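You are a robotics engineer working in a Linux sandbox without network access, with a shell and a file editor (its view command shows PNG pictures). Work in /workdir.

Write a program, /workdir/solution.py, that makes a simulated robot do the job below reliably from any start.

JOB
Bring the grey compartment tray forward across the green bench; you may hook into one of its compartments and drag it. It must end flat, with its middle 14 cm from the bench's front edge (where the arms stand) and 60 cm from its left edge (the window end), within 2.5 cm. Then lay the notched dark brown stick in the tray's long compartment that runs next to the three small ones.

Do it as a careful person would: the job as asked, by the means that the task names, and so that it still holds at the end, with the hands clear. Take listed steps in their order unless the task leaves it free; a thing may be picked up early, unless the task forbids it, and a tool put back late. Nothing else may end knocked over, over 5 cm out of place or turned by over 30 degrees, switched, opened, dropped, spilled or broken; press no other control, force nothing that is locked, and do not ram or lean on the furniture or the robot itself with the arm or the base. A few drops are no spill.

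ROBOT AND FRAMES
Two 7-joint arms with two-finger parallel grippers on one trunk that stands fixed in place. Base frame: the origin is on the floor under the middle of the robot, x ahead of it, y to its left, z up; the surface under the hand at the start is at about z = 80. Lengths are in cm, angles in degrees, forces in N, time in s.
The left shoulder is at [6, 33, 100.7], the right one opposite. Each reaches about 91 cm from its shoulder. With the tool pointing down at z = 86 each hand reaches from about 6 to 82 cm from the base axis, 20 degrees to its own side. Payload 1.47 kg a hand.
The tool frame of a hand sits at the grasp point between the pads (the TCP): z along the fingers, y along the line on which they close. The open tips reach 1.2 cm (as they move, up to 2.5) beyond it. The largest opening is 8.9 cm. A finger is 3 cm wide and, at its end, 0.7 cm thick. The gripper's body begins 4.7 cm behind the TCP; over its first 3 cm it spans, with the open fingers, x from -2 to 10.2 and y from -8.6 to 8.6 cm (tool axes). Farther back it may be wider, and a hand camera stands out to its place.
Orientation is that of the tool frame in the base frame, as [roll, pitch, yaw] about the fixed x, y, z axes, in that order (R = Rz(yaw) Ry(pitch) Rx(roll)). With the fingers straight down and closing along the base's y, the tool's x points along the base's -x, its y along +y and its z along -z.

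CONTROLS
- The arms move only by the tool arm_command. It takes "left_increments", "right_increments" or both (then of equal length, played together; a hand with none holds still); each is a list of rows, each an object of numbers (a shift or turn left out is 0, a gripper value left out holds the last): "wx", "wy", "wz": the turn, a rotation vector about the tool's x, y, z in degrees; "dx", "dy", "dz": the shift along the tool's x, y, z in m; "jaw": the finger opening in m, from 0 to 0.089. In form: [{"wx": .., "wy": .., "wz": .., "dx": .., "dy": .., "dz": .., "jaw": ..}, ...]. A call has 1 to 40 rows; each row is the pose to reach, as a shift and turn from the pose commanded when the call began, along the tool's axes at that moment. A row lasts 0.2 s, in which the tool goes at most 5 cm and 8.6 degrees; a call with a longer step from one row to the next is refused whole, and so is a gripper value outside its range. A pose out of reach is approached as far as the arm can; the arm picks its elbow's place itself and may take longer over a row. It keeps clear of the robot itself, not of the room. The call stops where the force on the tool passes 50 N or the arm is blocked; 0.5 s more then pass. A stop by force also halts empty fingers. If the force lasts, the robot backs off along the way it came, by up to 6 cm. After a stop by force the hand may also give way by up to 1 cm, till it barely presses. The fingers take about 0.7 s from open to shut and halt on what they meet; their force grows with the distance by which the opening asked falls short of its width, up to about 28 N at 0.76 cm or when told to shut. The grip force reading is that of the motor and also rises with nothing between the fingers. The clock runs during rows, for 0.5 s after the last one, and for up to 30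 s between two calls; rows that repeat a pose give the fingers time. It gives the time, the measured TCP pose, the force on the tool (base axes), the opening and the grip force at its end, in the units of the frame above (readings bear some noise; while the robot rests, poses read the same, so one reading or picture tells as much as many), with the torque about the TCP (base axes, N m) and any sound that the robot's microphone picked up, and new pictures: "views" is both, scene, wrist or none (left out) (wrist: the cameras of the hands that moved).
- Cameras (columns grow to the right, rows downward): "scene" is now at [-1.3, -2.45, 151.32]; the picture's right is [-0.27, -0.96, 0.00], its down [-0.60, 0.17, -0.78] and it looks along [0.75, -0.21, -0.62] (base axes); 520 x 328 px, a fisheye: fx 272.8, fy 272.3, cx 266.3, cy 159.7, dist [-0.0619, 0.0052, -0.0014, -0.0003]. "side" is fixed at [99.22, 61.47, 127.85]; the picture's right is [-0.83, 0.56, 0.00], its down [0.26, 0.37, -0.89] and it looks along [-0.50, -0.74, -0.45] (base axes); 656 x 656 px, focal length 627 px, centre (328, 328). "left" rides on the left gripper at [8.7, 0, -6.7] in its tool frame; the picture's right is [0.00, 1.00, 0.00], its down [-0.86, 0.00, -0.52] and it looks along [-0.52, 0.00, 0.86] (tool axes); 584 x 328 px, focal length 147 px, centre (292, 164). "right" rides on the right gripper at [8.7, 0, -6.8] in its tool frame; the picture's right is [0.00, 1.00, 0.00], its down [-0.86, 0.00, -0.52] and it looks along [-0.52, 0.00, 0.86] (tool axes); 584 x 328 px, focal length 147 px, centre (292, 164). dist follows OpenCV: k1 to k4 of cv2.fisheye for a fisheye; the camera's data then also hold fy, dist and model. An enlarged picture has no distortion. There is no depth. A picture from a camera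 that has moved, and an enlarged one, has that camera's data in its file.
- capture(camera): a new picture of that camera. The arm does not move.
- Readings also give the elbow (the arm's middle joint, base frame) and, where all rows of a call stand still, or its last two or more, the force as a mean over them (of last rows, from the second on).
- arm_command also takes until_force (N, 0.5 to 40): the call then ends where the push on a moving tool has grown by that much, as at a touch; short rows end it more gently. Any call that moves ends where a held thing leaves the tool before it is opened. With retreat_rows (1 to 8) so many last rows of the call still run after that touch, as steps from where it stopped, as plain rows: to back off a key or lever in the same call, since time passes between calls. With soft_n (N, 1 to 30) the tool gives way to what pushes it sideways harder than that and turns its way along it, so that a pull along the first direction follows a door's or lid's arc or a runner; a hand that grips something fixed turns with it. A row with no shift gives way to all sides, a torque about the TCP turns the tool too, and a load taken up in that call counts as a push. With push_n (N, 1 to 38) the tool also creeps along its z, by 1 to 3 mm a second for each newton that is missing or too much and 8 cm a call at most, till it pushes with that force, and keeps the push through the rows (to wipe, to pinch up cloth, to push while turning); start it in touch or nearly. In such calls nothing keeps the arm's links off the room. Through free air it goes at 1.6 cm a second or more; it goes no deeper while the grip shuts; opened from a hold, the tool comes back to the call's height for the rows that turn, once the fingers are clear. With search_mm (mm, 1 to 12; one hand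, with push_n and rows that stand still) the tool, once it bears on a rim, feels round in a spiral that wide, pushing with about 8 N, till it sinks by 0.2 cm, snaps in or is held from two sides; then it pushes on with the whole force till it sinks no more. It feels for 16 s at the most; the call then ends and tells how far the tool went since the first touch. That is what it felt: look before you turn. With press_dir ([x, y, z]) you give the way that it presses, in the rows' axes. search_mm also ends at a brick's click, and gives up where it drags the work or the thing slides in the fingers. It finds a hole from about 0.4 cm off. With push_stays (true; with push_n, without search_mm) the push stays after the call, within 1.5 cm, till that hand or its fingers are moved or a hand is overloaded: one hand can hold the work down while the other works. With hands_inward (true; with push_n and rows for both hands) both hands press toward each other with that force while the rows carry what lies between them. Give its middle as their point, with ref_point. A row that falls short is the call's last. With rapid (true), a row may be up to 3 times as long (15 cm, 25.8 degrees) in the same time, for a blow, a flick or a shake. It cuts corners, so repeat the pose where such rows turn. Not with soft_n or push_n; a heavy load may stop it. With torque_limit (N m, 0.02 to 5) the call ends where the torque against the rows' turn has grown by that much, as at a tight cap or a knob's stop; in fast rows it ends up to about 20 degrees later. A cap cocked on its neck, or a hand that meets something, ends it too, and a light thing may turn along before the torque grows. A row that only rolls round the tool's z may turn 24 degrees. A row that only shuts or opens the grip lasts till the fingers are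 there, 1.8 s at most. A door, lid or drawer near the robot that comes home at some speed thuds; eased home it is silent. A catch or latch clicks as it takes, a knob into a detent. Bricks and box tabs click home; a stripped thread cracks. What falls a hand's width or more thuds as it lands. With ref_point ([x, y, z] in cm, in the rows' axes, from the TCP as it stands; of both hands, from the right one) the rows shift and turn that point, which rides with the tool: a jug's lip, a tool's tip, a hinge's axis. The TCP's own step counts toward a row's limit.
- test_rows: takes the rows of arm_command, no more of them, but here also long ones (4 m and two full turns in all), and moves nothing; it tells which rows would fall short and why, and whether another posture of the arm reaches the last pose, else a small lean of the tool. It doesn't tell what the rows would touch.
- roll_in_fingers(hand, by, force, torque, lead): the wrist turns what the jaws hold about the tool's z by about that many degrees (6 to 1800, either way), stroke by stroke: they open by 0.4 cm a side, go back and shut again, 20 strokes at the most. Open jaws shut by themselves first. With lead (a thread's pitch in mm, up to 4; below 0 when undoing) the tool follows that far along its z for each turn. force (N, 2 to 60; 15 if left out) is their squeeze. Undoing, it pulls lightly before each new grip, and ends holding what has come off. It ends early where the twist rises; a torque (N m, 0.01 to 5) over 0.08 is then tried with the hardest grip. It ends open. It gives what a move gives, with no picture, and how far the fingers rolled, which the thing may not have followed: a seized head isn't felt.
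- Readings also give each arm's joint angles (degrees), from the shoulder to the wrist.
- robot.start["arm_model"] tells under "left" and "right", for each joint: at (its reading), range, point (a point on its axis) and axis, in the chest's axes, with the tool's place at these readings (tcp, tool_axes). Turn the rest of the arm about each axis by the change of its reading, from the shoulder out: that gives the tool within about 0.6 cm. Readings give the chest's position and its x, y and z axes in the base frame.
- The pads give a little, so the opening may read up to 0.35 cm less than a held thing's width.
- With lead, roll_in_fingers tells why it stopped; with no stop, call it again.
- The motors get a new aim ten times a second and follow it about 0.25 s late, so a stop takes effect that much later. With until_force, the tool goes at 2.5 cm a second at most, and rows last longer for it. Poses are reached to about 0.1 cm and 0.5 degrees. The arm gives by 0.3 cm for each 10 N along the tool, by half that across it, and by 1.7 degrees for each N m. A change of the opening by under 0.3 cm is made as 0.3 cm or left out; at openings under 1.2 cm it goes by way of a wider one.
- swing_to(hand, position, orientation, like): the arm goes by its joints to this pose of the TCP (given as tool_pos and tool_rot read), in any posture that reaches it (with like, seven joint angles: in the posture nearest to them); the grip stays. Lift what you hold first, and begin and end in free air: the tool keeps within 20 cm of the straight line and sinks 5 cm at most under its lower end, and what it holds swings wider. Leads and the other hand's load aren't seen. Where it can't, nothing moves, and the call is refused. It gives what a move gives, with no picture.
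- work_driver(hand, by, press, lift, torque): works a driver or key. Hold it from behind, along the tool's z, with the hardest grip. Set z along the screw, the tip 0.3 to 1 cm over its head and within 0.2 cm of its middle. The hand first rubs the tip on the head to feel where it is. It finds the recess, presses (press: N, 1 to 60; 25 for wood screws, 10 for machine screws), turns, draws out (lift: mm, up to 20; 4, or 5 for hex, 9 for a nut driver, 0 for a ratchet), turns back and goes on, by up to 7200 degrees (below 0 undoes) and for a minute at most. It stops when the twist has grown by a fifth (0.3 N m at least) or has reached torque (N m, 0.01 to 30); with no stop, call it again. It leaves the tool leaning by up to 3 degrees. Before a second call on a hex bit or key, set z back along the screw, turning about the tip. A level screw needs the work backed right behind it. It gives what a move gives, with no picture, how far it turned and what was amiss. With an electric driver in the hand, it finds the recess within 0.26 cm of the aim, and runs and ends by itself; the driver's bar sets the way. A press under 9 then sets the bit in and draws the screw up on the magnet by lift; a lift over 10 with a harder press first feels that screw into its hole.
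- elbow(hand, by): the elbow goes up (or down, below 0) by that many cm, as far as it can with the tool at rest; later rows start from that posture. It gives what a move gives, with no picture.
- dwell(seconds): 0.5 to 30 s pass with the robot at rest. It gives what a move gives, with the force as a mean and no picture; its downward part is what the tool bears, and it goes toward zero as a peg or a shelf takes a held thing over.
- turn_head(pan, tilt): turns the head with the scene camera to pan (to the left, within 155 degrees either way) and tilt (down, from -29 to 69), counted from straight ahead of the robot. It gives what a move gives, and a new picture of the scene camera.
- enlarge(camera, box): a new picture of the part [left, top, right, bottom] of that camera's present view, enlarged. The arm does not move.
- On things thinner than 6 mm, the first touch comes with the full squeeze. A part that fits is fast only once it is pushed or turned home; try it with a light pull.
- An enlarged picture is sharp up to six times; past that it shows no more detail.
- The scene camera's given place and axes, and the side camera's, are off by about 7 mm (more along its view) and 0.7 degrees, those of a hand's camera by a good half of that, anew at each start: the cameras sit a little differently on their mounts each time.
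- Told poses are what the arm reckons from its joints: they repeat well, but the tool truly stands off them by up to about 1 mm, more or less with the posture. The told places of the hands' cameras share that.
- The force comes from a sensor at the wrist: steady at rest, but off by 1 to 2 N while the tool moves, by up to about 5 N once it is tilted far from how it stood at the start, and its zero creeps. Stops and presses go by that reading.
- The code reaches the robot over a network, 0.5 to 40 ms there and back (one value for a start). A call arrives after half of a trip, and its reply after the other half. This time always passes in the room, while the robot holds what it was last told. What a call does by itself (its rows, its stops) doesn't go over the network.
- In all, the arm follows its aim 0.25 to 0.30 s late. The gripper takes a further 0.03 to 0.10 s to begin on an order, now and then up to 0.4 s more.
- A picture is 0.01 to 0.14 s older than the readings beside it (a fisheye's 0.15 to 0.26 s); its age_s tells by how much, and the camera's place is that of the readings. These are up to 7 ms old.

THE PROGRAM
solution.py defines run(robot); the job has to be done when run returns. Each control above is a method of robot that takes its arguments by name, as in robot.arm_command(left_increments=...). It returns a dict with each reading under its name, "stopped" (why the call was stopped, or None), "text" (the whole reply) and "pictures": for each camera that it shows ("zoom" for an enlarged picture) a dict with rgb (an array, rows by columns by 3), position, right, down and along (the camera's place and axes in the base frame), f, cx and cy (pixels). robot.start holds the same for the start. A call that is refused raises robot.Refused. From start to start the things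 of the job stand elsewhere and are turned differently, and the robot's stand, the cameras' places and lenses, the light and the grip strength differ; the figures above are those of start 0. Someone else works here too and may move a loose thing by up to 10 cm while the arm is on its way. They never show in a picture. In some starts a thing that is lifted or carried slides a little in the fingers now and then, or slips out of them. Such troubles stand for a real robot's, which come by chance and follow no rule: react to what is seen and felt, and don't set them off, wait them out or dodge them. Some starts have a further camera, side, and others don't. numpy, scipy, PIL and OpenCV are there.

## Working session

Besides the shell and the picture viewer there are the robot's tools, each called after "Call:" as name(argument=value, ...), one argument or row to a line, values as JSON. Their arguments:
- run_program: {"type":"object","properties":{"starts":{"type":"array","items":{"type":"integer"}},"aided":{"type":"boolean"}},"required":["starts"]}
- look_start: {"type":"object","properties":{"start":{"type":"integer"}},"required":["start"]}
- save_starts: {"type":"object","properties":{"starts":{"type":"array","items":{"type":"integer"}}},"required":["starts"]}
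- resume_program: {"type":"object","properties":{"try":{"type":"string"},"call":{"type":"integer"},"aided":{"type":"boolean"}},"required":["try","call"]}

Start 0 reads:
clock: 0.0
left_tool_pos: [34.89, 17.76, 110.85]
left_tool_rot: [-180.0, 0.0, 180.0]
left_force: [0.0, 0.0, 0.0]
left_ft_torque: [0.0, 0.0, 0.0]
left_finger_gap: 8.87
left_grasp_force: 0.1
left_joint angles: [66.6, -33.5, -26.8, 120.0, -14.4, 90.5, -136.4]
left_elbow: [3.3, 45.2, 127.7]
right_tool_pos: [35.16, -17.25, 111.81]
right_tool_rot: [180.0, 0.0, 180.0]
right_force: [0.0, 0.0, 0.0]
right_ft_torque: [0.0, 0.0, 0.0]
right_finger_gap: 8.87
right_grasp_force: 0.0
right_joint angles: [61.0, -30.6, -22.9, 117.7, -11.4, 90.8, -139.2]
right_elbow: [2.61, -43.38, 128.4]
chest position: [-0.01, 0.01, 100.7]
chest axes: [[1.0, 0.0, 0.0], [0.0, 1.0, 0.0], [0.0, 0.0, 1.0]]
head pan, tilt: [-15.4, 38.6]
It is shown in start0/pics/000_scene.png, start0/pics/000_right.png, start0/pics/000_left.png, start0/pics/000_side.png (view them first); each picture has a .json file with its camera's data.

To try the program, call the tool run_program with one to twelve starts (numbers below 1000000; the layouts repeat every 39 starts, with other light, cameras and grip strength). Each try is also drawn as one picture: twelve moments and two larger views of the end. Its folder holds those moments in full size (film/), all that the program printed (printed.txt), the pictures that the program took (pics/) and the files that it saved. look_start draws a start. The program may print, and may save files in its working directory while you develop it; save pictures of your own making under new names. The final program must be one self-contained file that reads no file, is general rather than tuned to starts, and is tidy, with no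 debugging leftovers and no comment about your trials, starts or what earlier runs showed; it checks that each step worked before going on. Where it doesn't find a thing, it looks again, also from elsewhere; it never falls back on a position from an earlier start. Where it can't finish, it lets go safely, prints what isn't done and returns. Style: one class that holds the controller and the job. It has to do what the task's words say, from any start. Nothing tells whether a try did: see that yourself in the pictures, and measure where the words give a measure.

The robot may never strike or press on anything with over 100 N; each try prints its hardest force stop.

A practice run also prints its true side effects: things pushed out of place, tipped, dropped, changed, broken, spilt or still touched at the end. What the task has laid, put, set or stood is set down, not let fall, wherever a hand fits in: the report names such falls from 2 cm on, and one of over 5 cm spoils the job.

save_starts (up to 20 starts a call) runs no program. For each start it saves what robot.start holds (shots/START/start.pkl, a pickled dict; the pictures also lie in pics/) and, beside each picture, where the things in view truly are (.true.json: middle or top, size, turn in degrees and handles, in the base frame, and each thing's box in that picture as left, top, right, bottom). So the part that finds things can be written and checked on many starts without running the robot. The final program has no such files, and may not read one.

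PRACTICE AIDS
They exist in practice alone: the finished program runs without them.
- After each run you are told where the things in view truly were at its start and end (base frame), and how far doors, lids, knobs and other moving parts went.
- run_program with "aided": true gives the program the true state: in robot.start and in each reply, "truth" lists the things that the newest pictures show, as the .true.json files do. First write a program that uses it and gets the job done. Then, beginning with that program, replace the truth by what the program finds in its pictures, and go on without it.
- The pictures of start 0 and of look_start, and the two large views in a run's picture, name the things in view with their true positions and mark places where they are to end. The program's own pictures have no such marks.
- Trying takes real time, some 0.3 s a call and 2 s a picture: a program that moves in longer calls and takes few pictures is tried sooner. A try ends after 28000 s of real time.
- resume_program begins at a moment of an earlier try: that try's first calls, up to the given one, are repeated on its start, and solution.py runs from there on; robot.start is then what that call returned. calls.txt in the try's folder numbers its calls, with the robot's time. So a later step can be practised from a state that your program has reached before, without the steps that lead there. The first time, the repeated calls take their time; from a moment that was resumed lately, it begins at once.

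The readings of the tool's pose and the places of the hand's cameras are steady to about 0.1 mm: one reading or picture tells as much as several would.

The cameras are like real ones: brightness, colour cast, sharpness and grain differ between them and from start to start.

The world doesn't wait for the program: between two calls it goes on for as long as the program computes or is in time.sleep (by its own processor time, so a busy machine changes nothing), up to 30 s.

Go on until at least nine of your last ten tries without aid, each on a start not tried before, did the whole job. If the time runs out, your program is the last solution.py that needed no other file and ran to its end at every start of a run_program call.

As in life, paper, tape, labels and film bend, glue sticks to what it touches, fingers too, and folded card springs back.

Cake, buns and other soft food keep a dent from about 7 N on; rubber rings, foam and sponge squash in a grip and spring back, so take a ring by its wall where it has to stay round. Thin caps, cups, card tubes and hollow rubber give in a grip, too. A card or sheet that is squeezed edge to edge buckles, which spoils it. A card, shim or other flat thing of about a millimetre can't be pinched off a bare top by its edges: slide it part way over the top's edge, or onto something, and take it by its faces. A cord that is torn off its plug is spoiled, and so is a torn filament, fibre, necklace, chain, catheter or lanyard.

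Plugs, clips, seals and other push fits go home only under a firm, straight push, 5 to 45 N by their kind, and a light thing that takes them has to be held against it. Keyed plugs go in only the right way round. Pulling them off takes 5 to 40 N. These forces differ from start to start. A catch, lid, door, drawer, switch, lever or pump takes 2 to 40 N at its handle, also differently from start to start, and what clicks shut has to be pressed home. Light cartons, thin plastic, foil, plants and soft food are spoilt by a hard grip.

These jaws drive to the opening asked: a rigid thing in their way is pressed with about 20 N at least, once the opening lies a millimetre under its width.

```bash
cd /workdir; ls -laR . | head -50; for f in start0/pics/*.json; do echo $f; cat $f; echo; done; nproc; free -g; python3 -V
```

```text
.:
total 16
drwxr-xr-x  4 agent agent 4096 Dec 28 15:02 .
drwxr-xr-x 22 root  root  4096 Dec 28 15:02 ..
drwxr-xr-x  2 agent agent 4096 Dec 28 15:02 pics
drwxr-xr-x  3 agent agent 4096 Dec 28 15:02 start0

./pics:
total 8
drwxr-xr-x 2 agent agent 4096 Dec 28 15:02 .
drwxr-xr-x 4 agent agent 4096 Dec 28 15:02 ..

./start0:
total 12
drwxr-xr-x 3 agent agent 4096 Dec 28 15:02 .
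drwxr-xr-x 4 agent agent 4096 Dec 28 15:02 ..
drwxr-xr-x 2 agent agent 4096 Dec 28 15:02 pics

./start0/pics:
total 1536
drwxr-xr-x 2 agent agent   4096 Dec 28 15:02 .
drwxr-xr-x 3 agent agent   4096 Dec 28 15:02 ..
-rw-r--r-- 1 agent agent    189 Jan  1  1970 000_left.json
-rw-r--r-- 1 agent agent 259833 Jan  1  1970 000_left.png
-rw-r--r-- 1 agent agent    194 Jan  1  1970 000_right.json
-rw-r--r-- 1 agent agent 287907 Jan  1  1970 000_right.png
-rw-r--r-- 1 agent agent    273 Jan  1  1970 000_scene.json
-rw-r--r-- 1 agent agent 274513 Jan  1  1970 000_scene.png
-rw-r--r-- 1 agent agent    194 Jan  1  1970 000_side.json
-rw-r--r-- 1 agent agent 715085 Jan  1  1970 000_side.png
start0/pics/000_left.json
{"position": [26.13, 17.75, 117.59], "right": [0.0004, 1.0, 0.0003], "down": [0.856, -0.0004, 0.517], "along": [0.517, 0.0001, -0.856], "f": 147.0, "cx": 292.0, "cy": 164.0, "age_s": 0.086}
start0/pics/000_right.json
{"position": [26.38, -17.33, 118.57], "right": [0.0006, 1.0, 0.0007], "down": [0.8558, -0.0009, 0.5173], "along": [0.5173, 0.0003, -0.8558], "f": 147.0, "cx": 292.0, "cy": 164.0, "age_s": 0.095}
start0/pics/000_scene.json
{"position": [-1.3, -2.45, 151.32], "right": [-0.2654, -0.9641, 0.0], "down": [-0.602, 0.1657, -0.7811], "along": [0.7531, -0.2073, -0.6244], "f": 272.8, "cx": 266.3, "cy": 159.7, "fy": 272.3, "dist": [-0.0619, 0.0052, -0.0014, -0.0003], "model": "fisheye", "age_s": 0.248}
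start0/pics/000_side.json
{"position": [99.22, 61.47, 127.85], "right": [-0.8258, 0.5639, 0.0], "down": [0.256, 0.3749, -0.891], "along": [-0.5025, -0.7359, -0.4539], "f": 626.6, "cx": 328.0, "cy": 328.0, "age_s": 0.078}
2
               total        used        free      shared  buff/cache   available
Mem:               3           0           3           0           0           3
Swap:              0           0           0
Python 3.13.15
```

View /workdir/start0/pics/000_scene.png

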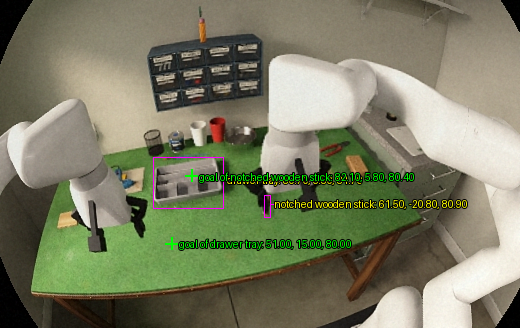

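View /workdir/start0/pics/000_right.png

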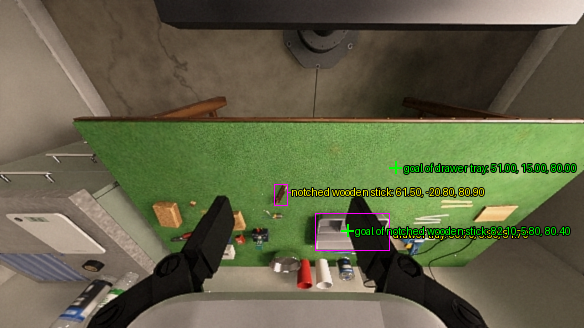

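View /workdir/start0/pics/000_left.png

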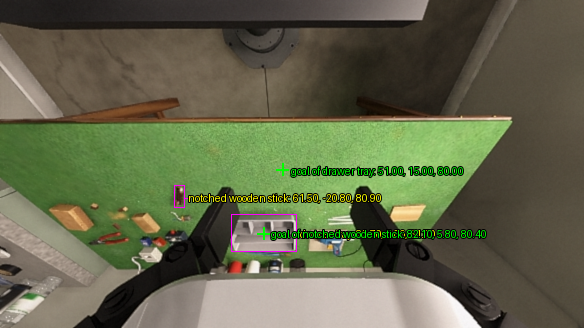

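View /workdir/start0/pics/000_side.png

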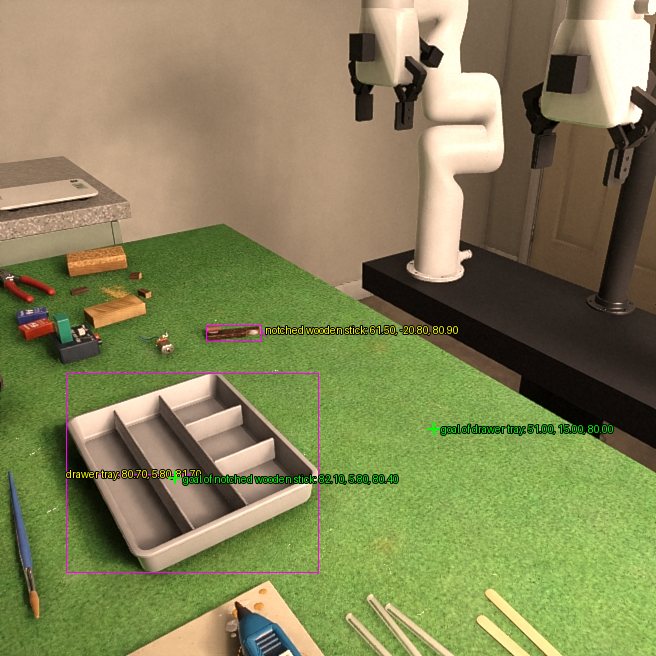

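Call:
save_starts(
  starts=[0,1,2,3,4,5,6,7,8,9,10,11,12,13,14,15,16,17,18,19],
)

```text
shots/0: start.pkl, pics/000_scene.true.json, pics/000_right.true.json, pics/000_left.true.json, pics/000_side.true.json
shots/1: start.pkl, pics/000_scene.true.json, pics/000_right.true.json, pics/000_left.true.json, pics/000_side.true.json
shots/2: start.pkl, pics/000_scene.true.json, pics/000_right.true.json, pics/000_left.true.json, pics/000_side.true.json
shots/3: start.pkl, pics/000_scene.true.json, pics/000_right.true.json, pics/000_left.true.json, pics/000_side.true.json
shots/4: start.pkl, pics/000_scene.true.json, pics/000_right.true.json, pics/000_left.true.json, pics/000_side.true.json
shots/5: start.pkl, pics/000_scene.true.json, pics/000_right.true.json, pics/000_left.true.json, pics/000_side.true.json
shots/6: start.pkl, pics/000_scene.true.json, pics/000_right.true.json, pics/000_left.true.json, pics/000_side.true.json
shots/7: start.pkl, pics/000_scene.true.json, pics/000_right.true.json, pics/000_left.true.json, pics/000_side.true.json
shots/8: start.pkl, pics/000_scene.true.json, pics/000_right.true.json, pics/000_left.true.json, pics/000_side.true.json
shots/9: start.pkl, pics/000_scene.true.json, pics/000_right.true.json, pics/000_left.true.json, pics/000_side.true.json
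shots/10: start.pkl, pics/000_scene.true.json, pics/000_right.true.json, pics/000_left.true.json, pics/000_side.true.json
shots/11: start.pkl, pics/000_scene.true.json, pics/000_right.true.json, pics/000_left.true.json, pics/000_side.true.json
shots/12: start.pkl, pics/000_scene.true.json, pics/000_right.true.json, pics/000_left.true.json, pics/000_side.true.json
shots/13: start.pkl, pics/000_scene.true.json, pics/000_right.true.json, pics/000_left.true.json, pics/000_side.true.json
shots/14: start.pkl, pics/000_scene.true.json, pics/000_right.true.json, pics/000_left.true.json, pics/000_side.true.json
shots/15: start.pkl, pics/000_scene.true.json, pics/000_right.true.json, pics/000_left.true.json, pics/000_side.true.json
shots/16: start.pkl, pics/000_scene.true.json, pics/000_right.true.json, pics/000_left.true.json, pics/000_side.true.json
shots/17: start.pkl, pics/000_scene.true.json, pics/000_right.true.json, pics/000_left.true.json, pics/000_side.true.json
shots/18: start.pkl, pics/000_scene.true.json, pics/000_right.true.json, pics/000_left.true.json, pics/000_side.true.json
shots/19: start.pkl, pics/000_scene.true.json, pics/000_right.true.json, pics/000_left.true.json, pics/000_side.true.json
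```

```bash
cd /workdir; ls shots shots/0 shots/0/pics; cat shots/0/pics/000_scene.true.json; echo; python3 -c "
import pickle
d=pickle.load(open('shots/0/start.pkl','rb'))
for k,v in d.items():
    if k=='pictures':
        for c,p in v.items():
            print(c,{a:(b.shape if a=='rgb' else b) for a,b in p.items()})
    else: print(k,repr(v))
"
```

```text
shots:
0
1
10
11
12
13
14
15
16
17
18
19
2
3
4
5
6
7
8
9

shots/0:
pics
start.pkl

shots/0/pics:
000_left.json
000_left.png
000_left.true.json
000_right.json
000_right.png
000_right.true.json
000_scene.json
000_scene.png
000_scene.true.json
000_side.json
000_side.png
000_side.true.json
{"time_s": 0.0, "things": [{"name": "drawer tray", "centre": [80.7, 5.8, 81.7], "size": [26.0, 20.0, 3.5], "yaw": -90.0, "tilt": 0, "foot_top_z": [80.0, 83.5], "box": [153, 157, 223, 208]}, {"name": "green bench front strip", "top": [50.5, 0.0, 80.0], "size": [140.0, 23.0], "yaw": -90.0}, {"name": "notched wooden stick", "centre": [61.5, -20.8, 80.9], "size": [2.0, 8.4, 1.8], "yaw": -113.0, "tilt": 0, "foot_top_z": [80.0, 81.8], "box": [264, 195, 270, 217]}, {"name": "tray", "top": [82.1, 5.8, 80.4], "size": [23.2, 4.8], "yaw": -90.0}]}
stopped None
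text 'clock: 0.0\nleft_tool_pos: [34.89, 17.76, 110.85]\nleft_tool_rot: [-180.0, 0.0, 180.0]\nleft_force: [0.0, 0.0, 0.0]\nleft_ft_torque: [0.0, 0.0, 0.0]\nleft_finger_gap: 8.87\nleft_grasp_force: 0.1\nleft_joint angles: [66.6, -33.5, -26.8, 120.0, -14.4, 90.5, -136.4]\nleft_elbow: [3.3, 45.2, 127.7]\nright_tool_pos: [35.16, -17.25, 111.81]\nright_tool_rot: [180.0, 0.0, 180.0]\nright_force: [0.0, 0.0, 0.0]\nright_ft_torque: [0.0, 0.0, 0.0]\nright_finger_gap: 8.87\nright_grasp_force: 0.0\nright_joint angles: [61.0, -30.6, -22.9, 117.7, -11.4, 90.8, -139.2]\nright_elbow: [2.61, -43.38, 128.4]\nchest position: [-0.01, 0.01, 100.7]\nchest axes: [[1.0, 0.0, 0.0], [0.0, 1.0, 0.0], [0.0, 0.0, 1.0]]\nhead pan, tilt: [-15.4, 38.6]'
clock 0.0
left_tool_pos [34.89, 17.76, 110.85]
left_tool_rot [-180.0, 0.0, 180.0]
left_force [0.0, 0.0, 0.0]
left_ft_torque [0.0, 0.0, 0.0]
left_finger_gap 8.87
left_grasp_force 0.1
left_joint angles [66.6, -33.5, -26.8, 120.0, -14.4, 90.5, -136.4]
left_elbow [3.3, 45.2, 127.7]
right_tool_pos [35.16, -17.25, 111.81]
right_tool_rot [180.0, 0.0, 180.0]
right_force [0.0, 0.0, 0.0]
right_ft_torque [0.0, 0.0, 0.0]
right_finger_gap 8.87
right_grasp_force 0.0
right_joint angles [61.0, -30.6, -22.9, 117.7, -11.4, 90.8, -139.2]
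right_elbow [2.61, -43.38, 128.4]
chest position [-0.01, 0.01, 100.7]
chest axes [[1.0, 0.0, 0.0], [0.0, 1.0, 0.0], [0.0, 0.0, 1.0]]
head pan, tilt [-15.4, 38.6]
scene {'position': array([ -1.3 ,  -2.45, 151.32]), 'right': array([-0.2654, -0.9641,  0.    ]), 'down': array([-0.602 ,  0.1657, -0.7811]), 'along': array([ 0.7531, -0.2073, -0.6244]), 'f': 272.8, 'cx': 266.3, 'cy': 159.7, 'fy': 272.3, 'dist': array([-0.0619,  0.0052, -0.0014, -0.0003]), 'model': 'fisheye', 'age_s': 0.248, 'rgb': (328, 520, 3)}
right {'position': array([ 26.38, -17.33, 118.57]), 'right': array([6.e-04, 1.e+00, 7.e-04]), 'down': array([ 0.8558, -0.0009,  0.5173]), 'along': array([ 5.173e-01,  3.000e-04, -8.558e-01]), 'f': 147.0, 'cx': 292.0, 'cy': 164.0, 'age_s': 0.095, 'rgb': (328, 584, 3)}
left {'position': array([ 26.13,  17.75, 117.59]), 'right': array([4.e-04, 1.e+00, 3.e-04]), 'down': array([ 8.56e-01, -4.00e-04,  5.17e-01]), 'along': array([ 5.17e-01,  1.00e-04, -8.56e-01]), 'f': 147.0, 'cx': 292.0, 'cy': 164.0, 'age_s': 0.086, 'rgb': (328, 584, 3)}
side {'position': array([ 99.22,  61.47, 127.85]), 'right': array([-0.8258,  0.5639,  0.    ]), 'down': array([ 0.256 ,  0.3749, -0.891 ]), 'along': array([-0.5025, -0.7359, -0.4539]), 'f': 626.6, 'cx': 328.0, 'cy': 328.0, 'age_s': 0.078, 'rgb': (656, 656, 3)}
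arm_model {'left': {'at': [66.61, -33.47, -26.8, 120.03, -14.42, 90.51, -136.37], 'range': [[-175.0, 175.0], [-116.0, 118.0], [-175.0, 175.0], [-3.0, 181.0], [-175.0, 175.0], [-95.0, 178.0], [-175.0, 175.0]], 'point': [[6.0, 33.0, 0.0], [6.0, 33.0, 0.0], [-0.41, 47.83, 24.44], [3.31, 45.18, 27.03], [29.38, 22.98, 34.83], [29.38, 22.98, 34.83], [34.88, 17.74, 25.13]], 'axis': [[0.0, 0.0, -1.0], [0.9178, 0.3969, 0.0], [0.2189, -0.5061, -0.8342], [0.67, 0.6995, -0.2486], [-0.7237, 0.6901, -0.0087], [0.6901, 0.7237, 0.0004], [-0.0001, -0.0005, 1.0]], 'slides': [False, False, False, False, False, False, False], 'tcp': [34.88, 17.75, 10.15], 'tool_axes': [[-1.0, 0.0002, -0.0001], [0.0002, 1.0, 0.0005], [0.0001, 0.0005, -1.0]]}, 'right': {'at': [60.96, -30.6, -22.88, 117.72, -11.4, 90.79, -139.16], 'range': [[-175.0, 175.0], [-116.0, 118.0], [-175.0, 175.0], [-3.0, 181.0], [-175.0, 175.0], [-95.0, 178.0], [-175.0, 175.0]], 'point': [[6.0, -33.0, 0.0], [6.0, -33.0, 0.0], [-1.24, -46.04, 25.22], [2.57, -43.39, 27.68], [29.4, -22.24, 35.78], [29.4, -22.24, 35.78], [35.16, -17.26, 26.09]], 'axis': [[0.0, 0.0, 1.0], [-0.8743, 0.4855, 0.0], [-0.2471, -0.445, 0.8608], [-0.643, 0.7399, 0.1979], [0.7567, 0.6536, 0.0148], [-0.6537, 0.7568, 0.0003], [0.0005, 0.0008, -1.0]], 'slides': [False, False, False, False, False, False, False], 'tcp': [35.16, -17.25, 11.11], 'tool_axes': [[-1.0, 0.0003, -0.0005], [0.0003, 1.0, 0.0008], [0.0005, 0.0008, -1.0]]}}
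```

```bash
cd /workdir; cat > summ.py <<'E'
import pickle,json,sys,glob,os
for s in sorted(int(x) for x in os.listdir('shots')):
    d=pickle.load(open(f'shots/{s}/start.pkl','rb'))
    th={}
    for f in glob.glob(f'shots/{s}/pics/*.true.json'):
        for t in json.load(open(f))['things']: th[t['name']]=t
    print(s,list(d['pictures']),d['left_tool_pos'],d['right_tool_pos'],d['chest position'],d['head pan, tilt'], d['pictures']['scene']['position'], d['pictures']['left']['f'])
    for n,t in th.items(): print('    ',n,t.get('centre',t.get('top')),t['size'],t['yaw'])
E
python3 summ.py
```

```text
0 ['scene', 'right', 'left', 'side'] [34.89, 17.76, 110.85] [35.16, -17.25, 111.81] [-0.01, 0.01, 100.7] [-15.4, 38.6] [ -1.3   -2.45 151.32] 147.0
     drawer tray [80.7, 5.8, 81.7] [26.0, 20.0, 3.5] -90.0
     green bench front strip [50.5, 0.0, 80.0] [140.0, 23.0] -90.0
     notched wooden stick [61.5, -20.8, 80.9] [2.0, 8.4, 1.8] -113.0
     tray [82.1, 5.8, 80.4] [23.2, 4.8] -90.0
1 ['scene', 'right', 'left', 'side'] [42.96, 17.34, 106.15] [43.65, -15.36, 104.44] [-0.0, -0.01, 100.7] [0.4, 68.8] [-4.3200e+00  4.0000e-02  1.4726e+02] 147.0
     drawer tray [69.1, 3.6, 81.7] [26.0, 20.0, 3.5] -90.0
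     green bench front strip [40.5, 0.0, 80.0] [140.0, 23.0] -90.0
     notched wooden stick [52.9, -10.9, 80.9] [2.0, 8.4, 1.8] 146.0
     tray [70.5, 3.6, 80.4] [23.2, 4.8] -90.0
     wired motor [62.5, -22.3, 80.8] [1.6, 2.0, 2.9] 90.0Traceback (most recent call last):
  File "/workdir/summ.py", line 8, in <module>
    for n,t in th.items(): print('    ',n,t.get('centre',t.get('top')),t['size'],t['yaw'])
                                                                       ~^^^^^^^^
KeyError: 'size'
```

```bash
cd /workdir; sed -i "s/t\['size'\],t\['yaw'\]/t.get('size'),t.get('yaw'), t if 'size' not in t else ''/" summ.py; python3 summ.py | cut -c1-260
```

```text
0 ['scene', 'right', 'left', 'side'] [34.89, 17.76, 110.85] [35.16, -17.25, 111.81] [-0.01, 0.01, 100.7] [-15.4, 38.6] [ -1.3   -2.45 151.32] 147.0
     drawer tray [80.7, 5.8, 81.7] [26.0, 20.0, 3.5] -90.0 
     green bench front strip [50.5, 0.0, 80.0] [140.0, 23.0] -90.0 
     notched wooden stick [61.5, -20.8, 80.9] [2.0, 8.4, 1.8] -113.0 
     tray [82.1, 5.8, 80.4] [23.2, 4.8] -90.0 
1 ['scene', 'right', 'left', 'side'] [42.96, 17.34, 106.15] [43.65, -15.36, 104.44] [-0.0, -0.01, 100.7] [0.4, 68.8] [-4.3200e+00  4.0000e-02  1.4726e+02] 147.0
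     drawer tray [69.1, 3.6, 81.7] [26.0, 20.0, 3.5] -90.0 
     green bench front strip [40.5, 0.0, 80.0] [140.0, 23.0] -90.0 
     notched wooden stick [52.9, -10.9, 80.9] [2.0, 8.4, 1.8] 146.0 
     tray [70.5, 3.6, 80.4] [23.2, 4.8] -90.0 
     wired motor [62.5, -22.3, 80.8] [1.6, 2.0, 2.9] 90.0 
     white motor lead [61.4, -25.3, 80.9] None None {'name': 'white motor lead', 'centre': [61.4, -25.3, 80.9], 'corners': [[62.2, -23.4, 81.7], [62.2, -23.4, 81.7], [60.4, -27.1, 80.1], [60.4, -27.1, 80.1]], 'top_z': 81.8}
     white motor lead end [60.2, -27.9, 80.1] [0.2, 0.2, 1.6] 26.0 
     blue motor lead [63.3, -25.6, 80.9] None None {'name': 'blue motor lead', 'centre': [63.3, -25.6, 80.9], 'corners': [[64.0, -27.9, 80.1], [62.8, -23.4, 81.7], [62.8, -23.4, 81.7], [64.0, -27.9, 80.1]], 'top_z': 81.8}
     lolly stick [57.5, 44.0, 80.1] [11.4, 1.0, 0.2] -87.0 
     hot glue stick [66.7, 37.0, 80.3] [0.7, 0.7, 10.0] 4.0 
     sawn pine block [65.0, -38.5, 81.0] [9.0, 4.5, 2.0] 5.0 
     wood offcut [58.0, -44.0, 80.5] [2.6, 1.1, 1.0] -75.0 
     rechargeable block battery [75.0, -30.0, 83.8] [2.6, 1.7, 4.8] -90.0 
2 ['scene', 'right', 'left', 'side'] [41.22, 21.08, 109.58] [35.8, -15.86, 110.97] [0.01, -0.01, 100.72] [-17.6, 37.3] [ -1.31  -2.83 151.54] 147.0
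     drawer tray [68.9, 7.9, 81.7] [26.0, 20.0, 3.5] -90.0 
     green bench front strip [40.5, 5.0, 80.0] [140.0, 23.0] -90.0 
     notched wooden stick [50.8, -17.0, 80.9] [2.0, 8.4, 1.8] 178.0 
     tray [70.3, 7.9, 80.4] [23.2, 4.8] -90.0 
     wired motor [62.5, -17.3, 80.8] [1.6, 2.0, 2.9] 90.0 
     lolly stick [57.5, 49.0, 80.1] [11.4, 1.0, 0.2] -87.0 
     hot glue stick [66.7, 42.0, 80.3] [0.7, 0.7, 10.0] 4.0 
     wood offcut [58.0, -39.0, 80.5] [2.6, 1.1, 1.0] -75.0 
3 ['scene', 'right', 'left', 'side'] [38.8, 25.22, 111.12] [45.15, -10.21, 102.81] [-0.0, 0.02, 100.71] [-8.3, 37.2] [ -0.97  -1.34 151.55] 147.0
     drawer tray [74.2, 2.8, 81.7] [26.0, 20.0, 3.5] -90.0 
     green bench front strip [45.5, 5.0, 80.0] [140.0, 23.0] -90.0 
     notched wooden stick [49.3, 0.9, 80.9] [2.0, 8.4, 1.8] 117.0 
     tray [75.6, 2.8, 80.4] [23.2, 4.8] -90.0 
     wired motor [67.5, -17.3, 80.8] [1.6, 2.0, 2.9] 90.0 
     black push-in terminal [75.7, -24.1, 80.9] None None {'name': 'black push-in terminal', 'centre': [75.7, -24.1, 80.9], 'moves': 'turns', 'axis': [-1.0, 0.0, 0.0], 'pivot': [76.0, -24.1, 80.9], 'now': 0.0, 'shut_open': [0.0, 90.0]}
     sawn pine block [70.0, -33.5, 81.0] [9.0, 4.5, 2.0] 5.0 
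     wood offcut [63.0, -39.0, 80.5] [2.6, 1.1, 1.0] -75.0 
     battery box switch [77.5, -25.0, 83.0] None None {'name': 'battery box switch', 'centre': [77.5, -25.0, 83.0], 'moves': 'slides', 'axis': [0.0, -1.0, 0.0], 'now': -0.0, 'shut_open': [0.0, 0.8]}
     rechargeable block battery [80.0, -25.0, 83.8] [2.6, 1.7, 4.8] -90.0 
     battery box [78.8, -25.0, 81.3] [6.6, 5.7, 2.6] -90.0 
     lolly stick [60.3, 47.5, 80.1] [11.4, 1.0, 0.2] -92.0 
4 ['scene', 'right', 'left', 'side'] [34.79, 18.11, 110.22] [42.75, -17.73, 107.57] [0.0, -0.0, 100.71] [10.2, 54.3] [ -2.56   1.38 148.98] 147.0
     drawer tray [80.4, 4.7, 81.7] [26.0, 20.0, 3.5] -90.0 
     green bench front strip [50.5, -5.0, 80.0] [140.0, 23.0] -90.0 
     notched wooden stick [56.3, -19.9, 80.9] [2.0, 8.4, 1.8] -124.0 
     tray [81.8, 4.7, 80.4] [23.2, 4.8] -90.0 
     wired motor [72.5, -27.3, 80.8] [1.6, 2.0, 2.9] 90.0 
5 ['scene', 'right', 'left', 'side'] [38.32, 26.05, 105.59] [38.05, -9.24, 108.58] [-0.01, 0.0, 100.71] [-34.1, 44.7] [ -2.96  -4.9  150.38] 147.0
     drawer tray [75.3, 5.4, 81.7] [26.0, 20.0, 3.5] -90.0 
     green bench front strip [50.5, 5.0, 80.0] [140.0, 23.0] -90.0 
     notched wooden stick [53.1, -5.1, 80.9] [2.0, 8.4, 1.8] -110.0 
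     tray [76.7, 5.4, 80.4] [23.2, 4.8] -90.0 
     lolly stick [65.3, 47.5, 80.1] [11.4, 1.0, 0.2] -92.0 
6 ['scene', 'right', 'left', 'side'] [34.47, 18.55, 110.36] [36.39, -14.42, 109.58] [0.02, -0.01, 100.7] [20.6, 57.4] [ -3.26   2.6  148.58] 147.0
     drawer tray [69.4, 3.7, 81.7] [26.0, 20.0, 3.5] -90.0 
     green bench front strip [50.5, -5.0, 80.0] [140.0, 23.0] -90.0 
     notched wooden stick [62.6, -15.5, 80.9] [2.0, 8.4, 1.8] 106.0 
     tray [70.8, 3.7, 80.4] [23.2, 4.8] -90.0 
7 ['scene', 'right', 'left', 'side'] [34.7, 18.04, 110.66] [36.7, -13.65, 111.77] [-0.0, 0.01, 100.7] [-14.1, 48.5] [ -1.26  -2.22 148.85] 147.0
     drawer tray [73.0, 1.9, 81.7] [26.0, 20.0, 3.5] -90.0 
     green bench front strip [50.5, 0.0, 80.0] [140.0, 23.0] -90.0 
     notched wooden stick [46.7, -9.6, 80.9] [2.0, 8.4, 1.8] -105.0 
     tray [74.4, 1.9, 80.4] [23.2, 4.8] -90.0 
8 ['scene', 'right', 'left', 'side'] [42.64, 17.88, 107.85] [43.62, -15.44, 107.19] [-0.0, 0.01, 100.7] [11.6, 53.5] [ -2.5    1.57 149.1 ] 147.0
     drawer tray [74.2, 8.2, 81.7] [26.0, 20.0, 3.5] -90.0 
     green bench front strip [45.5, 0.0, 80.0] [140.0, 23.0] -90.0 
     notched wooden stick [52.9, -15.8, 80.9] [2.0, 8.4, 1.8] 68.0 
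     tray [75.6, 8.2, 80.4] [23.2, 4.8] -90.0 
     white motor lead [66.4, -25.3, 80.9] None None {'name': 'white motor lead', 'centre': [66.4, -25.3, 80.9], 'corners': [[67.2, -23.4, 81.7], [67.2, -23.4, 81.7], [65.4, -27.1, 80.1], [65.4, -27.1, 80.1]], 'top_z': 81.8}
     wired motor [67.5, -22.3, 80.8] [1.6, 2.0, 2.9] 90.0 
     blue motor lead [68.3, -25.6, 80.9] None None {'name': 'blue motor lead', 'centre': [68.3, -25.6, 80.9], 'corners': [[69.0, -27.9, 80.1], [67.8, -23.4, 81.7], [67.8, -23.4, 81.7], [69.0, -27.9, 80.1]], 'top_z': 81.8}
     lolly stick [62.5, 44.0, 80.1] [11.4, 1.0, 0.2] -87.0 
     hot glue stick [69.7, 36.5, 80.3] [0.7, 0.7, 10.0] 177.0 
     wood offcut [63.0, -44.0, 80.5] [2.6, 1.1, 1.0] -75.0 
     black push-in terminal [75.7, -29.1, 80.9] None None {'name': 'black push-in terminal', 'centre': [75.7, -29.1, 80.9], 'moves': 'turns', 'axis': [-1.0, 0.0, 0.0], 'pivot': [76.0, -29.1, 80.9], 'now': 0.0, 'shut_open': [0.0, 90.0]}
     sawn pine block [70.0, -38.5, 81.0] [9.0, 4.5, 2.0] 5.0 
     battery box switch [77.5, -30.0, 83.0] None None {'name': 'battery box switch', 'centre': [77.5, -30.0, 83.0], 'moves': 'slides', 'axis': [0.0, -1.0, 0.0], 'now': -0.0, 'shut_open': [0.0, 0.8]}
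     red push-in terminal [75.7, -30.9, 80.9] None None {'name': 'red push-in terminal', 'centre': [75.7, -30.9, 80.9], 'moves': 'turns', 'axis': [-1.0, 0.0, 0.0], 'pivot': [76.0, -30.9, 80.9], 'now': 0.0, 'shut_open': [0.0, 90.0]}
9 ['scene', 'right', 'left', 'side'] [41.66, 20.09, 104.72] [42.2, -19.01, 105.32] [0.01, -0.02, 100.71] [-4.6, 29.2] [ -0.44  -0.78 152.89] 147.0
     drawer tray [61.6, -1.2, 81.7] [26.0, 20.0, 3.5] -90.0 
     green bench front strip [40.5, 0.0, 80.0] [140.0, 23.0] -90.0 
     notched wooden stick [44.8, -9.8, 80.9] [2.0, 8.4, 1.8] -60.0 
     tray [63.0, -1.2, 80.4] [23.2, 4.8] -90.0 
     white motor lead [61.4, -25.3, 80.9] None None {'name': 'white motor lead', 'centre': [61.4, -25.3, 80.9], 'corners': [[62.2, -23.4, 81.7], [62.2, -23.4, 81.7], [60.4, -27.1, 80.1], [60.4, -27.1, 80.1]], 'top_z': 81.8}
     wired motor [62.5, -22.3, 80.8] [1.6, 2.0, 2.9] 90.0 
     white motor lead end [60.2, -27.9, 80.1] [0.2, 0.2, 1.6] 26.0 
     blue motor lead [63.3, -25.6, 80.9] None None {'name': 'blue motor lead', 'centre': [63.3, -25.6, 80.9], 'corners': [[64.0, -27.9, 80.1], [62.8, -23.4, 81.7], [62.8, -23.4, 81.7], [64.0, -27.9, 80.1]], 'top_z': 81.8}
     lolly stick [57.5, 44.0, 80.1] [11.4, 1.0, 0.2] -87.0 
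     hot glue stick [66.7, 37.0, 80.3] [0.7, 0.7, 10.0] 4.0 
     wood offcut [58.0, -44.0, 80.5] [2.6, 1.1, 1.0] -75.0 
     sawn pine block [65.0, -38.5, 81.0] [9.0, 4.5, 2.0] 5.0 
     battery box switch [72.5, -30.0, 83.0] None None {'name': 'battery box switch', 'centre': [72.5, -30.0, 83.0], 'moves': 'slides', 'axis': [0.0, -1.0, 0.0], 'now': -0.0, 'shut_open': [0.0, 0.8]}
10 ['scene', 'right', 'left', 'side'] [43.0, 17.0, 103.97] [42.06, -19.24, 105.64] [-0.01, 0.01, 100.71] [39.5, 68.8] [ -5.65   3.74 147.26] 147.0
     drawer tray [70.3, -4.1, 81.7] [26.0, 20.0, 3.5] -90.0 
     green bench front strip [45.5, -5.0, 80.0] [140.0, 23.0] -90.0 
     notched wooden stick [52.5, -16.3, 80.9] [2.0, 8.4, 1.8] 127.0 
     tray [71.7, -4.1, 80.4] [23.2, 4.8] -90.0 
     lolly stick [62.5, 39.0, 80.1] [11.4, 1.0, 0.2] -87.0 
     wired motor [67.5, -27.3, 80.8] [1.6, 2.0, 2.9] 90.0 
     hot glue stick [71.7, 32.0, 80.3] [0.7, 0.7, 10.0] 4.0 
     wood offcut [63.0, -49.0, 80.5] [2.6, 1.1, 1.0] -75.0 
     black push-in terminal [75.7, -34.1, 80.9] None None {'name': 'black push-in terminal', 'centre': [75.7, -34.1, 80.9], 'moves': 'turns', 'axis': [-1.0, 0.0, 0.0], 'pivot': [76.0, -34.1, 80.9], 'now': 0.0, 'shut_open': [0.0, 90.0]}
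     sawn pine block [70.0, -43.5, 81.0] [9.0, 4.5, 2.0] 5.0 
     battery box switch [77.5, -35.0, 83.0] None None {'name': 'battery box switch', 'centre': [77.5, -35.0, 83.0], 'moves': 'slides', 'axis': [0.0, -1.0, 0.0], 'now': -0.0, 'shut_open': [0.0, 0.8]}
11 ['scene', 'right', 'left', 'side'] [35.77, 15.92, 110.85] [38.9, -25.15, 112.1] [-0.0, -0.0, 100.71] [7.5, 43.7] [ -1.45   1.15 150.53] 147.0
     drawer tray [72.9, -1.2, 81.7] [26.0, 20.0, 3.5] -90.0 
     green bench front strip [40.5, -5.0, 80.0] [140.0, 23.0] -90.0 
     notched wooden stick [46.0, -26.3, 80.9] [2.0, 8.4, 1.8] 30.0 
     tray [74.3, -1.2, 80.4] [23.2, 4.8] -90.0 
     wired motor [62.5, -27.3, 80.8] [1.6, 2.0, 2.9] 90.0 
     lolly stick [57.5, 39.0, 80.1] [11.4, 1.0, 0.2] -87.0 
     wood offcut [58.0, -49.0, 80.5] [2.6, 1.1, 1.0] -75.0 
     hot glue stick [64.7, 31.5, 80.3] [0.7, 0.7, 10.0] 177.0 
     sawn pine block [65.0, -43.5, 81.0] [9.0, 4.5, 2.0] 5.0 
12 ['scene', 'right', 'left', 'side'] [42.47, 18.45, 106.19] [43.65, -15.32, 103.49] [-0.01, -0.02, 100.71] [6.1, 44.4] [ -1.48   0.92 150.42] 147.0
     drawer tray [66.7, 4.9, 81.7] [26.0, 20.0, 3.5] -90.0 
     green bench front strip [40.5, 0.0, 80.0] [140.0, 23.0] -90.0 
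     notched wooden stick [49.2, -2.5, 80.9] [2.0, 8.4, 1.8] 57.0 
     tray [68.1, 4.9, 80.4] [23.2, 4.8] -90.0 
     wired motor [62.5, -22.3, 80.8] [1.6, 2.0, 2.9] 90.0 
     lolly stick [57.5, 44.0, 80.1] [11.4, 1.0, 0.2] -87.0 
     black push-in terminal [70.7, -29.1, 80.9] None None {'name': 'black push-in terminal', 'centre': [70.7, -29.1, 80.9], 'moves': 'turns', 'axis': [-1.0, 0.0, 0.0], 'pivot': [71.0, -29.1, 80.9], 'now': 0.0, 'shut_open': [0.0, 90.0]}
     hot glue stick [66.7, 37.0, 80.3] [0.7, 0.7, 10.0] 4.0 
     battery box switch [72.6, -30.0, 83.0] None None {'name': 'battery box switch', 'centre': [72.6, -30.0, 83.0], 'moves': 'slides', 'axis': [0.0, -1.0, 0.0], 'now': -0.0, 'shut_open': [0.0, 0.8]}
     sawn pine block [65.0, -38.5, 81.0] [9.0, 4.5, 2.0] 5.0 
     wood offcut [58.0, -44.0, 80.5] [2.6, 1.1, 1.0] -75.0 
     rechargeable block battery [75.0, -30.0, 83.8] [2.6, 1.7, 4.8] -90.0 
     battery box [73.9, -30.0, 81.3] [6.6, 5.7, 2.6] -90.0 
13 ['scene', 'right', 'left', 'side'] [36.37, 14.51, 111.69] [44.48, -12.78, 105.83] [-0.0, -0.0, 100.7] [2.5, 26.3] [ -0.3    0.43 153.39] 147.0
     drawer tray [77.3, 8.2, 81.7] [26.0, 20.0, 3.5] -90.0 
     green bench front strip [45.5, 0.0, 80.0] [140.0, 23.0] -90.0 
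     notched wooden stick [57.6, -16.5, 80.9] [2.0, 8.4, 1.8] 57.0 
     tray [78.7, 8.2, 80.4] [23.2, 4.8] -90.0 
     wired motor [67.5, -22.3, 80.8] [1.6, 2.0, 2.9] 90.0 
     battery box switch [77.5, -30.0, 83.0] None None {'name': 'battery box switch', 'centre': [77.5, -30.0, 83.0], 'moves': 'slides', 'axis': [0.0, -1.0, 0.0], 'now': -0.0, 'shut_open': [0.0, 0.8]}
     sawn pine block [70.0, -38.5, 81.0] [9.0, 4.5, 2.0] 5.0 
     wood offcut [63.0, -44.0, 80.5] [2.6, 1.1, 1.0] -75.0 
14 ['scene', 'right', 'left', 'side'] [43.61, 15.51, 103.52] [43.59, -15.47, 103.68] [0.02, 0.01, 100.71] [-1.8, 39.3] [ -1.03  -0.29 151.21] 147.0
     drawer tray [74.3, -0.2, 81.7] [26.0, 20.0, 3.5] -90.0 
     green bench front strip [45.5, 0.0, 80.0] [140.0, 23.0] -90.0 
     notched wooden stick [55.5, -10.8, 80.9] [2.0, 8.4, 1.8] -9.0 
     tray [75.7, -0.2, 80.4] [23.2, 4.8] -90.0 
     wired motor [67.5, -22.3, 80.8] [1.6, 2.0, 2.9] 90.0 
     lolly stick [62.5, 44.0, 80.1] [11.4, 1.0, 0.2] -87.0 
     hot glue stick [71.7, 37.0, 80.3] [0.7, 0.7, 10.0] 4.0 
     wood offcut [63.0, -44.0, 80.5] [2.6, 1.1, 1.0] -75.0 
     sawn pine block [70.0, -38.5, 81.0] [9.0, 4.5, 2.0] 5.0 
     battery box switch [77.5, -30.0, 83.0] None None {'name': 'battery box switch', 'centre': [77.5, -30.0, 83.0], 'moves': 'slides', 'axis': [0.0, -1.0, 0.0], 'now': -0.0, 'shut_open': [0.0, 0.8]}
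     rechargeable block battery [80.0, -30.0, 83.8] [2.6, 1.7, 4.8] -90.0 
     battery box [78.8, -30.0, 81.3] [6.6, 5.7, 2.6] -90.0 
15 ['scene', 'right', 'left', 'side'] [40.64, 22.21, 103.83] [36.43, -14.33, 110.48] [-0.02, -0.0, 100.69] [0.5, 35.0] [-7.2000e-01  9.0000e-02  1.5192e+02] 147.0
     drawer tray [75.9, 7.8, 81.7] [26.0, 20.0, 3.5] -90.0 
     green bench front strip [50.5, 5.0, 80.0] [140.0, 23.0] -90.0 
     notched wooden stick [62.7, -16.1, 80.9] [2.0, 8.4, 1.8] 79.0 
     tray [77.3, 7.8, 80.4] [23.2, 4.8] -90.0 
     lolly stick [67.5, 49.0, 80.1] [11.4, 1.0, 0.2] -87.0 
16 ['scene', 'right', 'left', 'side'] [41.07, 21.4, 102.58] [43.31, -16.39, 106.44] [0.01, 0.0, 100.69] [-22.3, 68.8] [ -4.76  -2.23 147.26] 147.0
     drawer tray [78.3, 3.7, 81.7] [26.0, 20.0, 3.5] -90.0 
     green bench front strip [45.5, 5.0, 80.0] [140.0, 23.0] -90.0 
     notched wooden stick [57.7, -11.9, 80.9] [2.0, 8.4, 1.8] 37.0 
     tray [79.7, 3.7, 80.4] [23.2, 4.8] -90.0 
     wired motor [67.5, -17.3, 80.8] [1.6, 2.0, 2.9] 90.0 
     lolly stick [62.5, 49.0, 80.1] [11.4, 1.0, 0.2] -87.0 
     wood offcut [61.5, -48.0, 80.5] [1.8, 1.5, 1.0] -35.0 
     sawn pine block [70.0, -33.5, 81.0] [9.0, 4.5, 2.0] 5.0 
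     hot glue stick [71.7, 42.0, 80.3] [0.7, 0.7, 10.0] 4.0 
     black push-in terminal [75.7, -24.1, 80.9] None None {'name': 'black push-in terminal', 'centre': [75.7, -24.1, 80.9], 'moves': 'turns', 'axis': [-1.0, 0.0, 0.0], 'pivot': [76.0, -24.1, 80.9], 'now': 0.0, 'shut_open': [0.0, 90.0]}
     rechargeable block battery [80.0, -25.0, 83.8] [2.6, 1.7, 4.8] -90.0 
     battery box [78.8, -25.0, 81.3] [6.6, 5.7, 2.6] -90.0 
17 ['scene', 'right', 'left', 'side'] [41.64, 20.25, 108.91] [36.97, -12.92, 109.98] [-0.01, -0.01, 100.7] [-7.1, 68.8] [ -4.36  -0.72 147.25] 147.0
     drawer tray [76.1, 6.1, 81.7] [26.0, 20.0, 3.5] -90.0 
     green bench front strip [45.5, 0.0, 80.0] [140.0, 23.0] -90.0 
     notched wooden stick [54.7, -5.7, 80.9] [2.0, 8.4, 1.8] -47.0 
     tray [77.5, 6.1, 80.4] [23.2, 4.8] -90.0 
     lolly stick [62.5, 44.0, 80.1] [11.4, 1.0, 0.2] -87.0 
     hot glue stick [71.7, 37.0, 80.3] [0.7, 0.7, 10.0] 4.0 
     white motor lead [66.4, -25.3, 80.9] None None {'name': 'white motor lead', 'centre': [66.4, -25.3, 80.9], 'corners': [[67.2, -23.4, 81.7], [67.2, -23.4, 81.7], [65.4, -27.1, 80.1], [65.4, -27.1, 80.1]], 'top_z': 81.8}
     wired motor [67.5, -22.3, 80.8] [1.6, 2.0, 2.9] 90.0 
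     white motor lead end [65.2, -27.9, 80.1] [0.2, 0.2, 1.6] 26.0 
     blue motor lead [68.3, -25.6, 80.9] None None {'name': 'blue motor lead', 'centre': [68.3, -25.6, 80.9], 'corners': [[69.0, -27.9, 80.1], [67.8, -23.4, 81.7], [67.8, -23.4, 81.7], [69.0, -27.9, 80.1]], 'top_z': 81.8}
18 ['scene', 'right', 'left', 'side'] [43.46, 16.01, 102.9] [45.24, -22.18, 103.54] [0.01, -0.0, 100.72] [-0.5, 50.0] [-1.9800e+00 -8.0000e-02  1.4958e+02] 147.0
     drawer tray [78.9, 1.8, 81.7] [26.0, 20.0, 3.5] -90.0 
     green bench front strip [50.5, 0.0, 80.0] [140.0, 23.0] -90.0 
     notched wooden stick [57.0, -26.1, 80.9] [2.0, 8.4, 1.8] 17.0 
     tray [80.3, 1.8, 80.4] [23.2, 4.8] -90.0 
     wired motor [72.5, -22.3, 80.8] [1.6, 2.0, 2.9] 90.0 
     wood offcut [66.5, -53.0, 80.5] [1.8, 1.5, 1.0] -35.0 
     sawn pine block [75.0, -38.5, 81.0] [9.0, 4.5, 2.0] 5.0 
     lolly stick [67.5, 44.0, 80.1] [11.4, 1.0, 0.2] -87.0 
     black push-in terminal [80.7, -29.1, 80.9] None None {'name': 'black push-in terminal', 'centre': [80.7, -29.1, 80.9], 'moves': 'turns', 'axis': [-1.0, 0.0, 0.0], 'pivot': [81.0, -29.1, 80.9], 'now': 0.0, 'shut_open': [0.0, 90.0]}
     hot glue stick [74.7, 36.5, 80.3] [0.7, 0.7, 10.0] 177.0 
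     rechargeable block battery [85.0, -30.0, 83.8] [2.6, 1.7, 4.8] -90.0 
19 ['scene', 'right', 'left', 'side'] [40.36, 22.68, 109.27] [43.24, -16.44, 101.15] [-0.01, -0.02, 100.71] [-19.1, 40.2] [ -1.58  -2.98 151.08] 147.0
     drawer tray [76.5, 9.9, 81.7] [26.0, 20.0, 3.5] -90.0 
     green bench front strip [50.5, 0.0, 80.0] [140.0, 23.0] -90.0 
     notched wooden stick [56.1, -6.0, 80.9] [2.0, 8.4, 1.8] 127.0 
     tray [77.9, 9.9, 80.4] [23.2, 4.8] -90.0 
     wired motor [72.5, -22.3, 80.8] [1.6, 2.0, 2.9] 90.0 
     wood offcut [68.0, -44.0, 80.5] [2.6, 1.1, 1.0] -75.0 
     lolly stick [65.3, 42.5, 80.1] [11.4, 1.0, 0.2] -92.0 
     sawn pine block [75.0, -38.5, 81.0] [9.0, 4.5, 2.0] 5.0 
     black push-in terminal [80.7, -29.1, 80.9] None None {'name': 'black push-in terminal', 'centre': [80.7, -29.1, 80.9], 'moves': 'turns', 'axis': [-1.0, 0.0, 0.0], 'pivot': [81.0, -29.1, 80.9], 'now': 0.0, 'shut_open': [0.0, 90.0]}
```

```bash
cd /workdir; cat > mont.py <<'E'
import sys
from PIL import Image, ImageDraw
def mont(files,out,cols,scale=1.0,labels=None):
    ims=[Image.open(f).convert('RGB') if isinstance(f,str) else Image.fromarray(f) for f in files]
    ims=[i.resize((int(i.width*scale),int(i.height*scale)),Image.LANCZOS) for i in ims]
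    w=max(i.width for i in ims);h=max(i.height for i in ims)
    rows=(len(ims)+cols-1)//cols
    M=Image.new('RGB',(w*cols,h*rows))
    for k,i in enumerate(ims):
        M.paste(i,((k%cols)*w,(k//cols)*h))
        ImageDraw.Draw(M).text(((k%cols)*w+3,(k//cols)*h+3),str(labels[k]) if labels else (files[k][-40:] if isinstance(files[k],str) else str(k)),fill=(255,255,0))
    M.save(out)
if __name__=='__main__':
    mont(sys.argv[4:],sys.argv[1],int(sys.argv[2]),float(sys.argv[3]))
E
python3 mont.py pics/m_side.png 5 0.58 $(for i in $(seq 0 19); do echo shots/$i/pics/000_side.png; done)
python3 mont.py pics/m_scene.png 4 0.95 $(for i in $(seq 0 19); do echo shots/$i/pics/000_scene.png; done)
```

```text
(no output)
```

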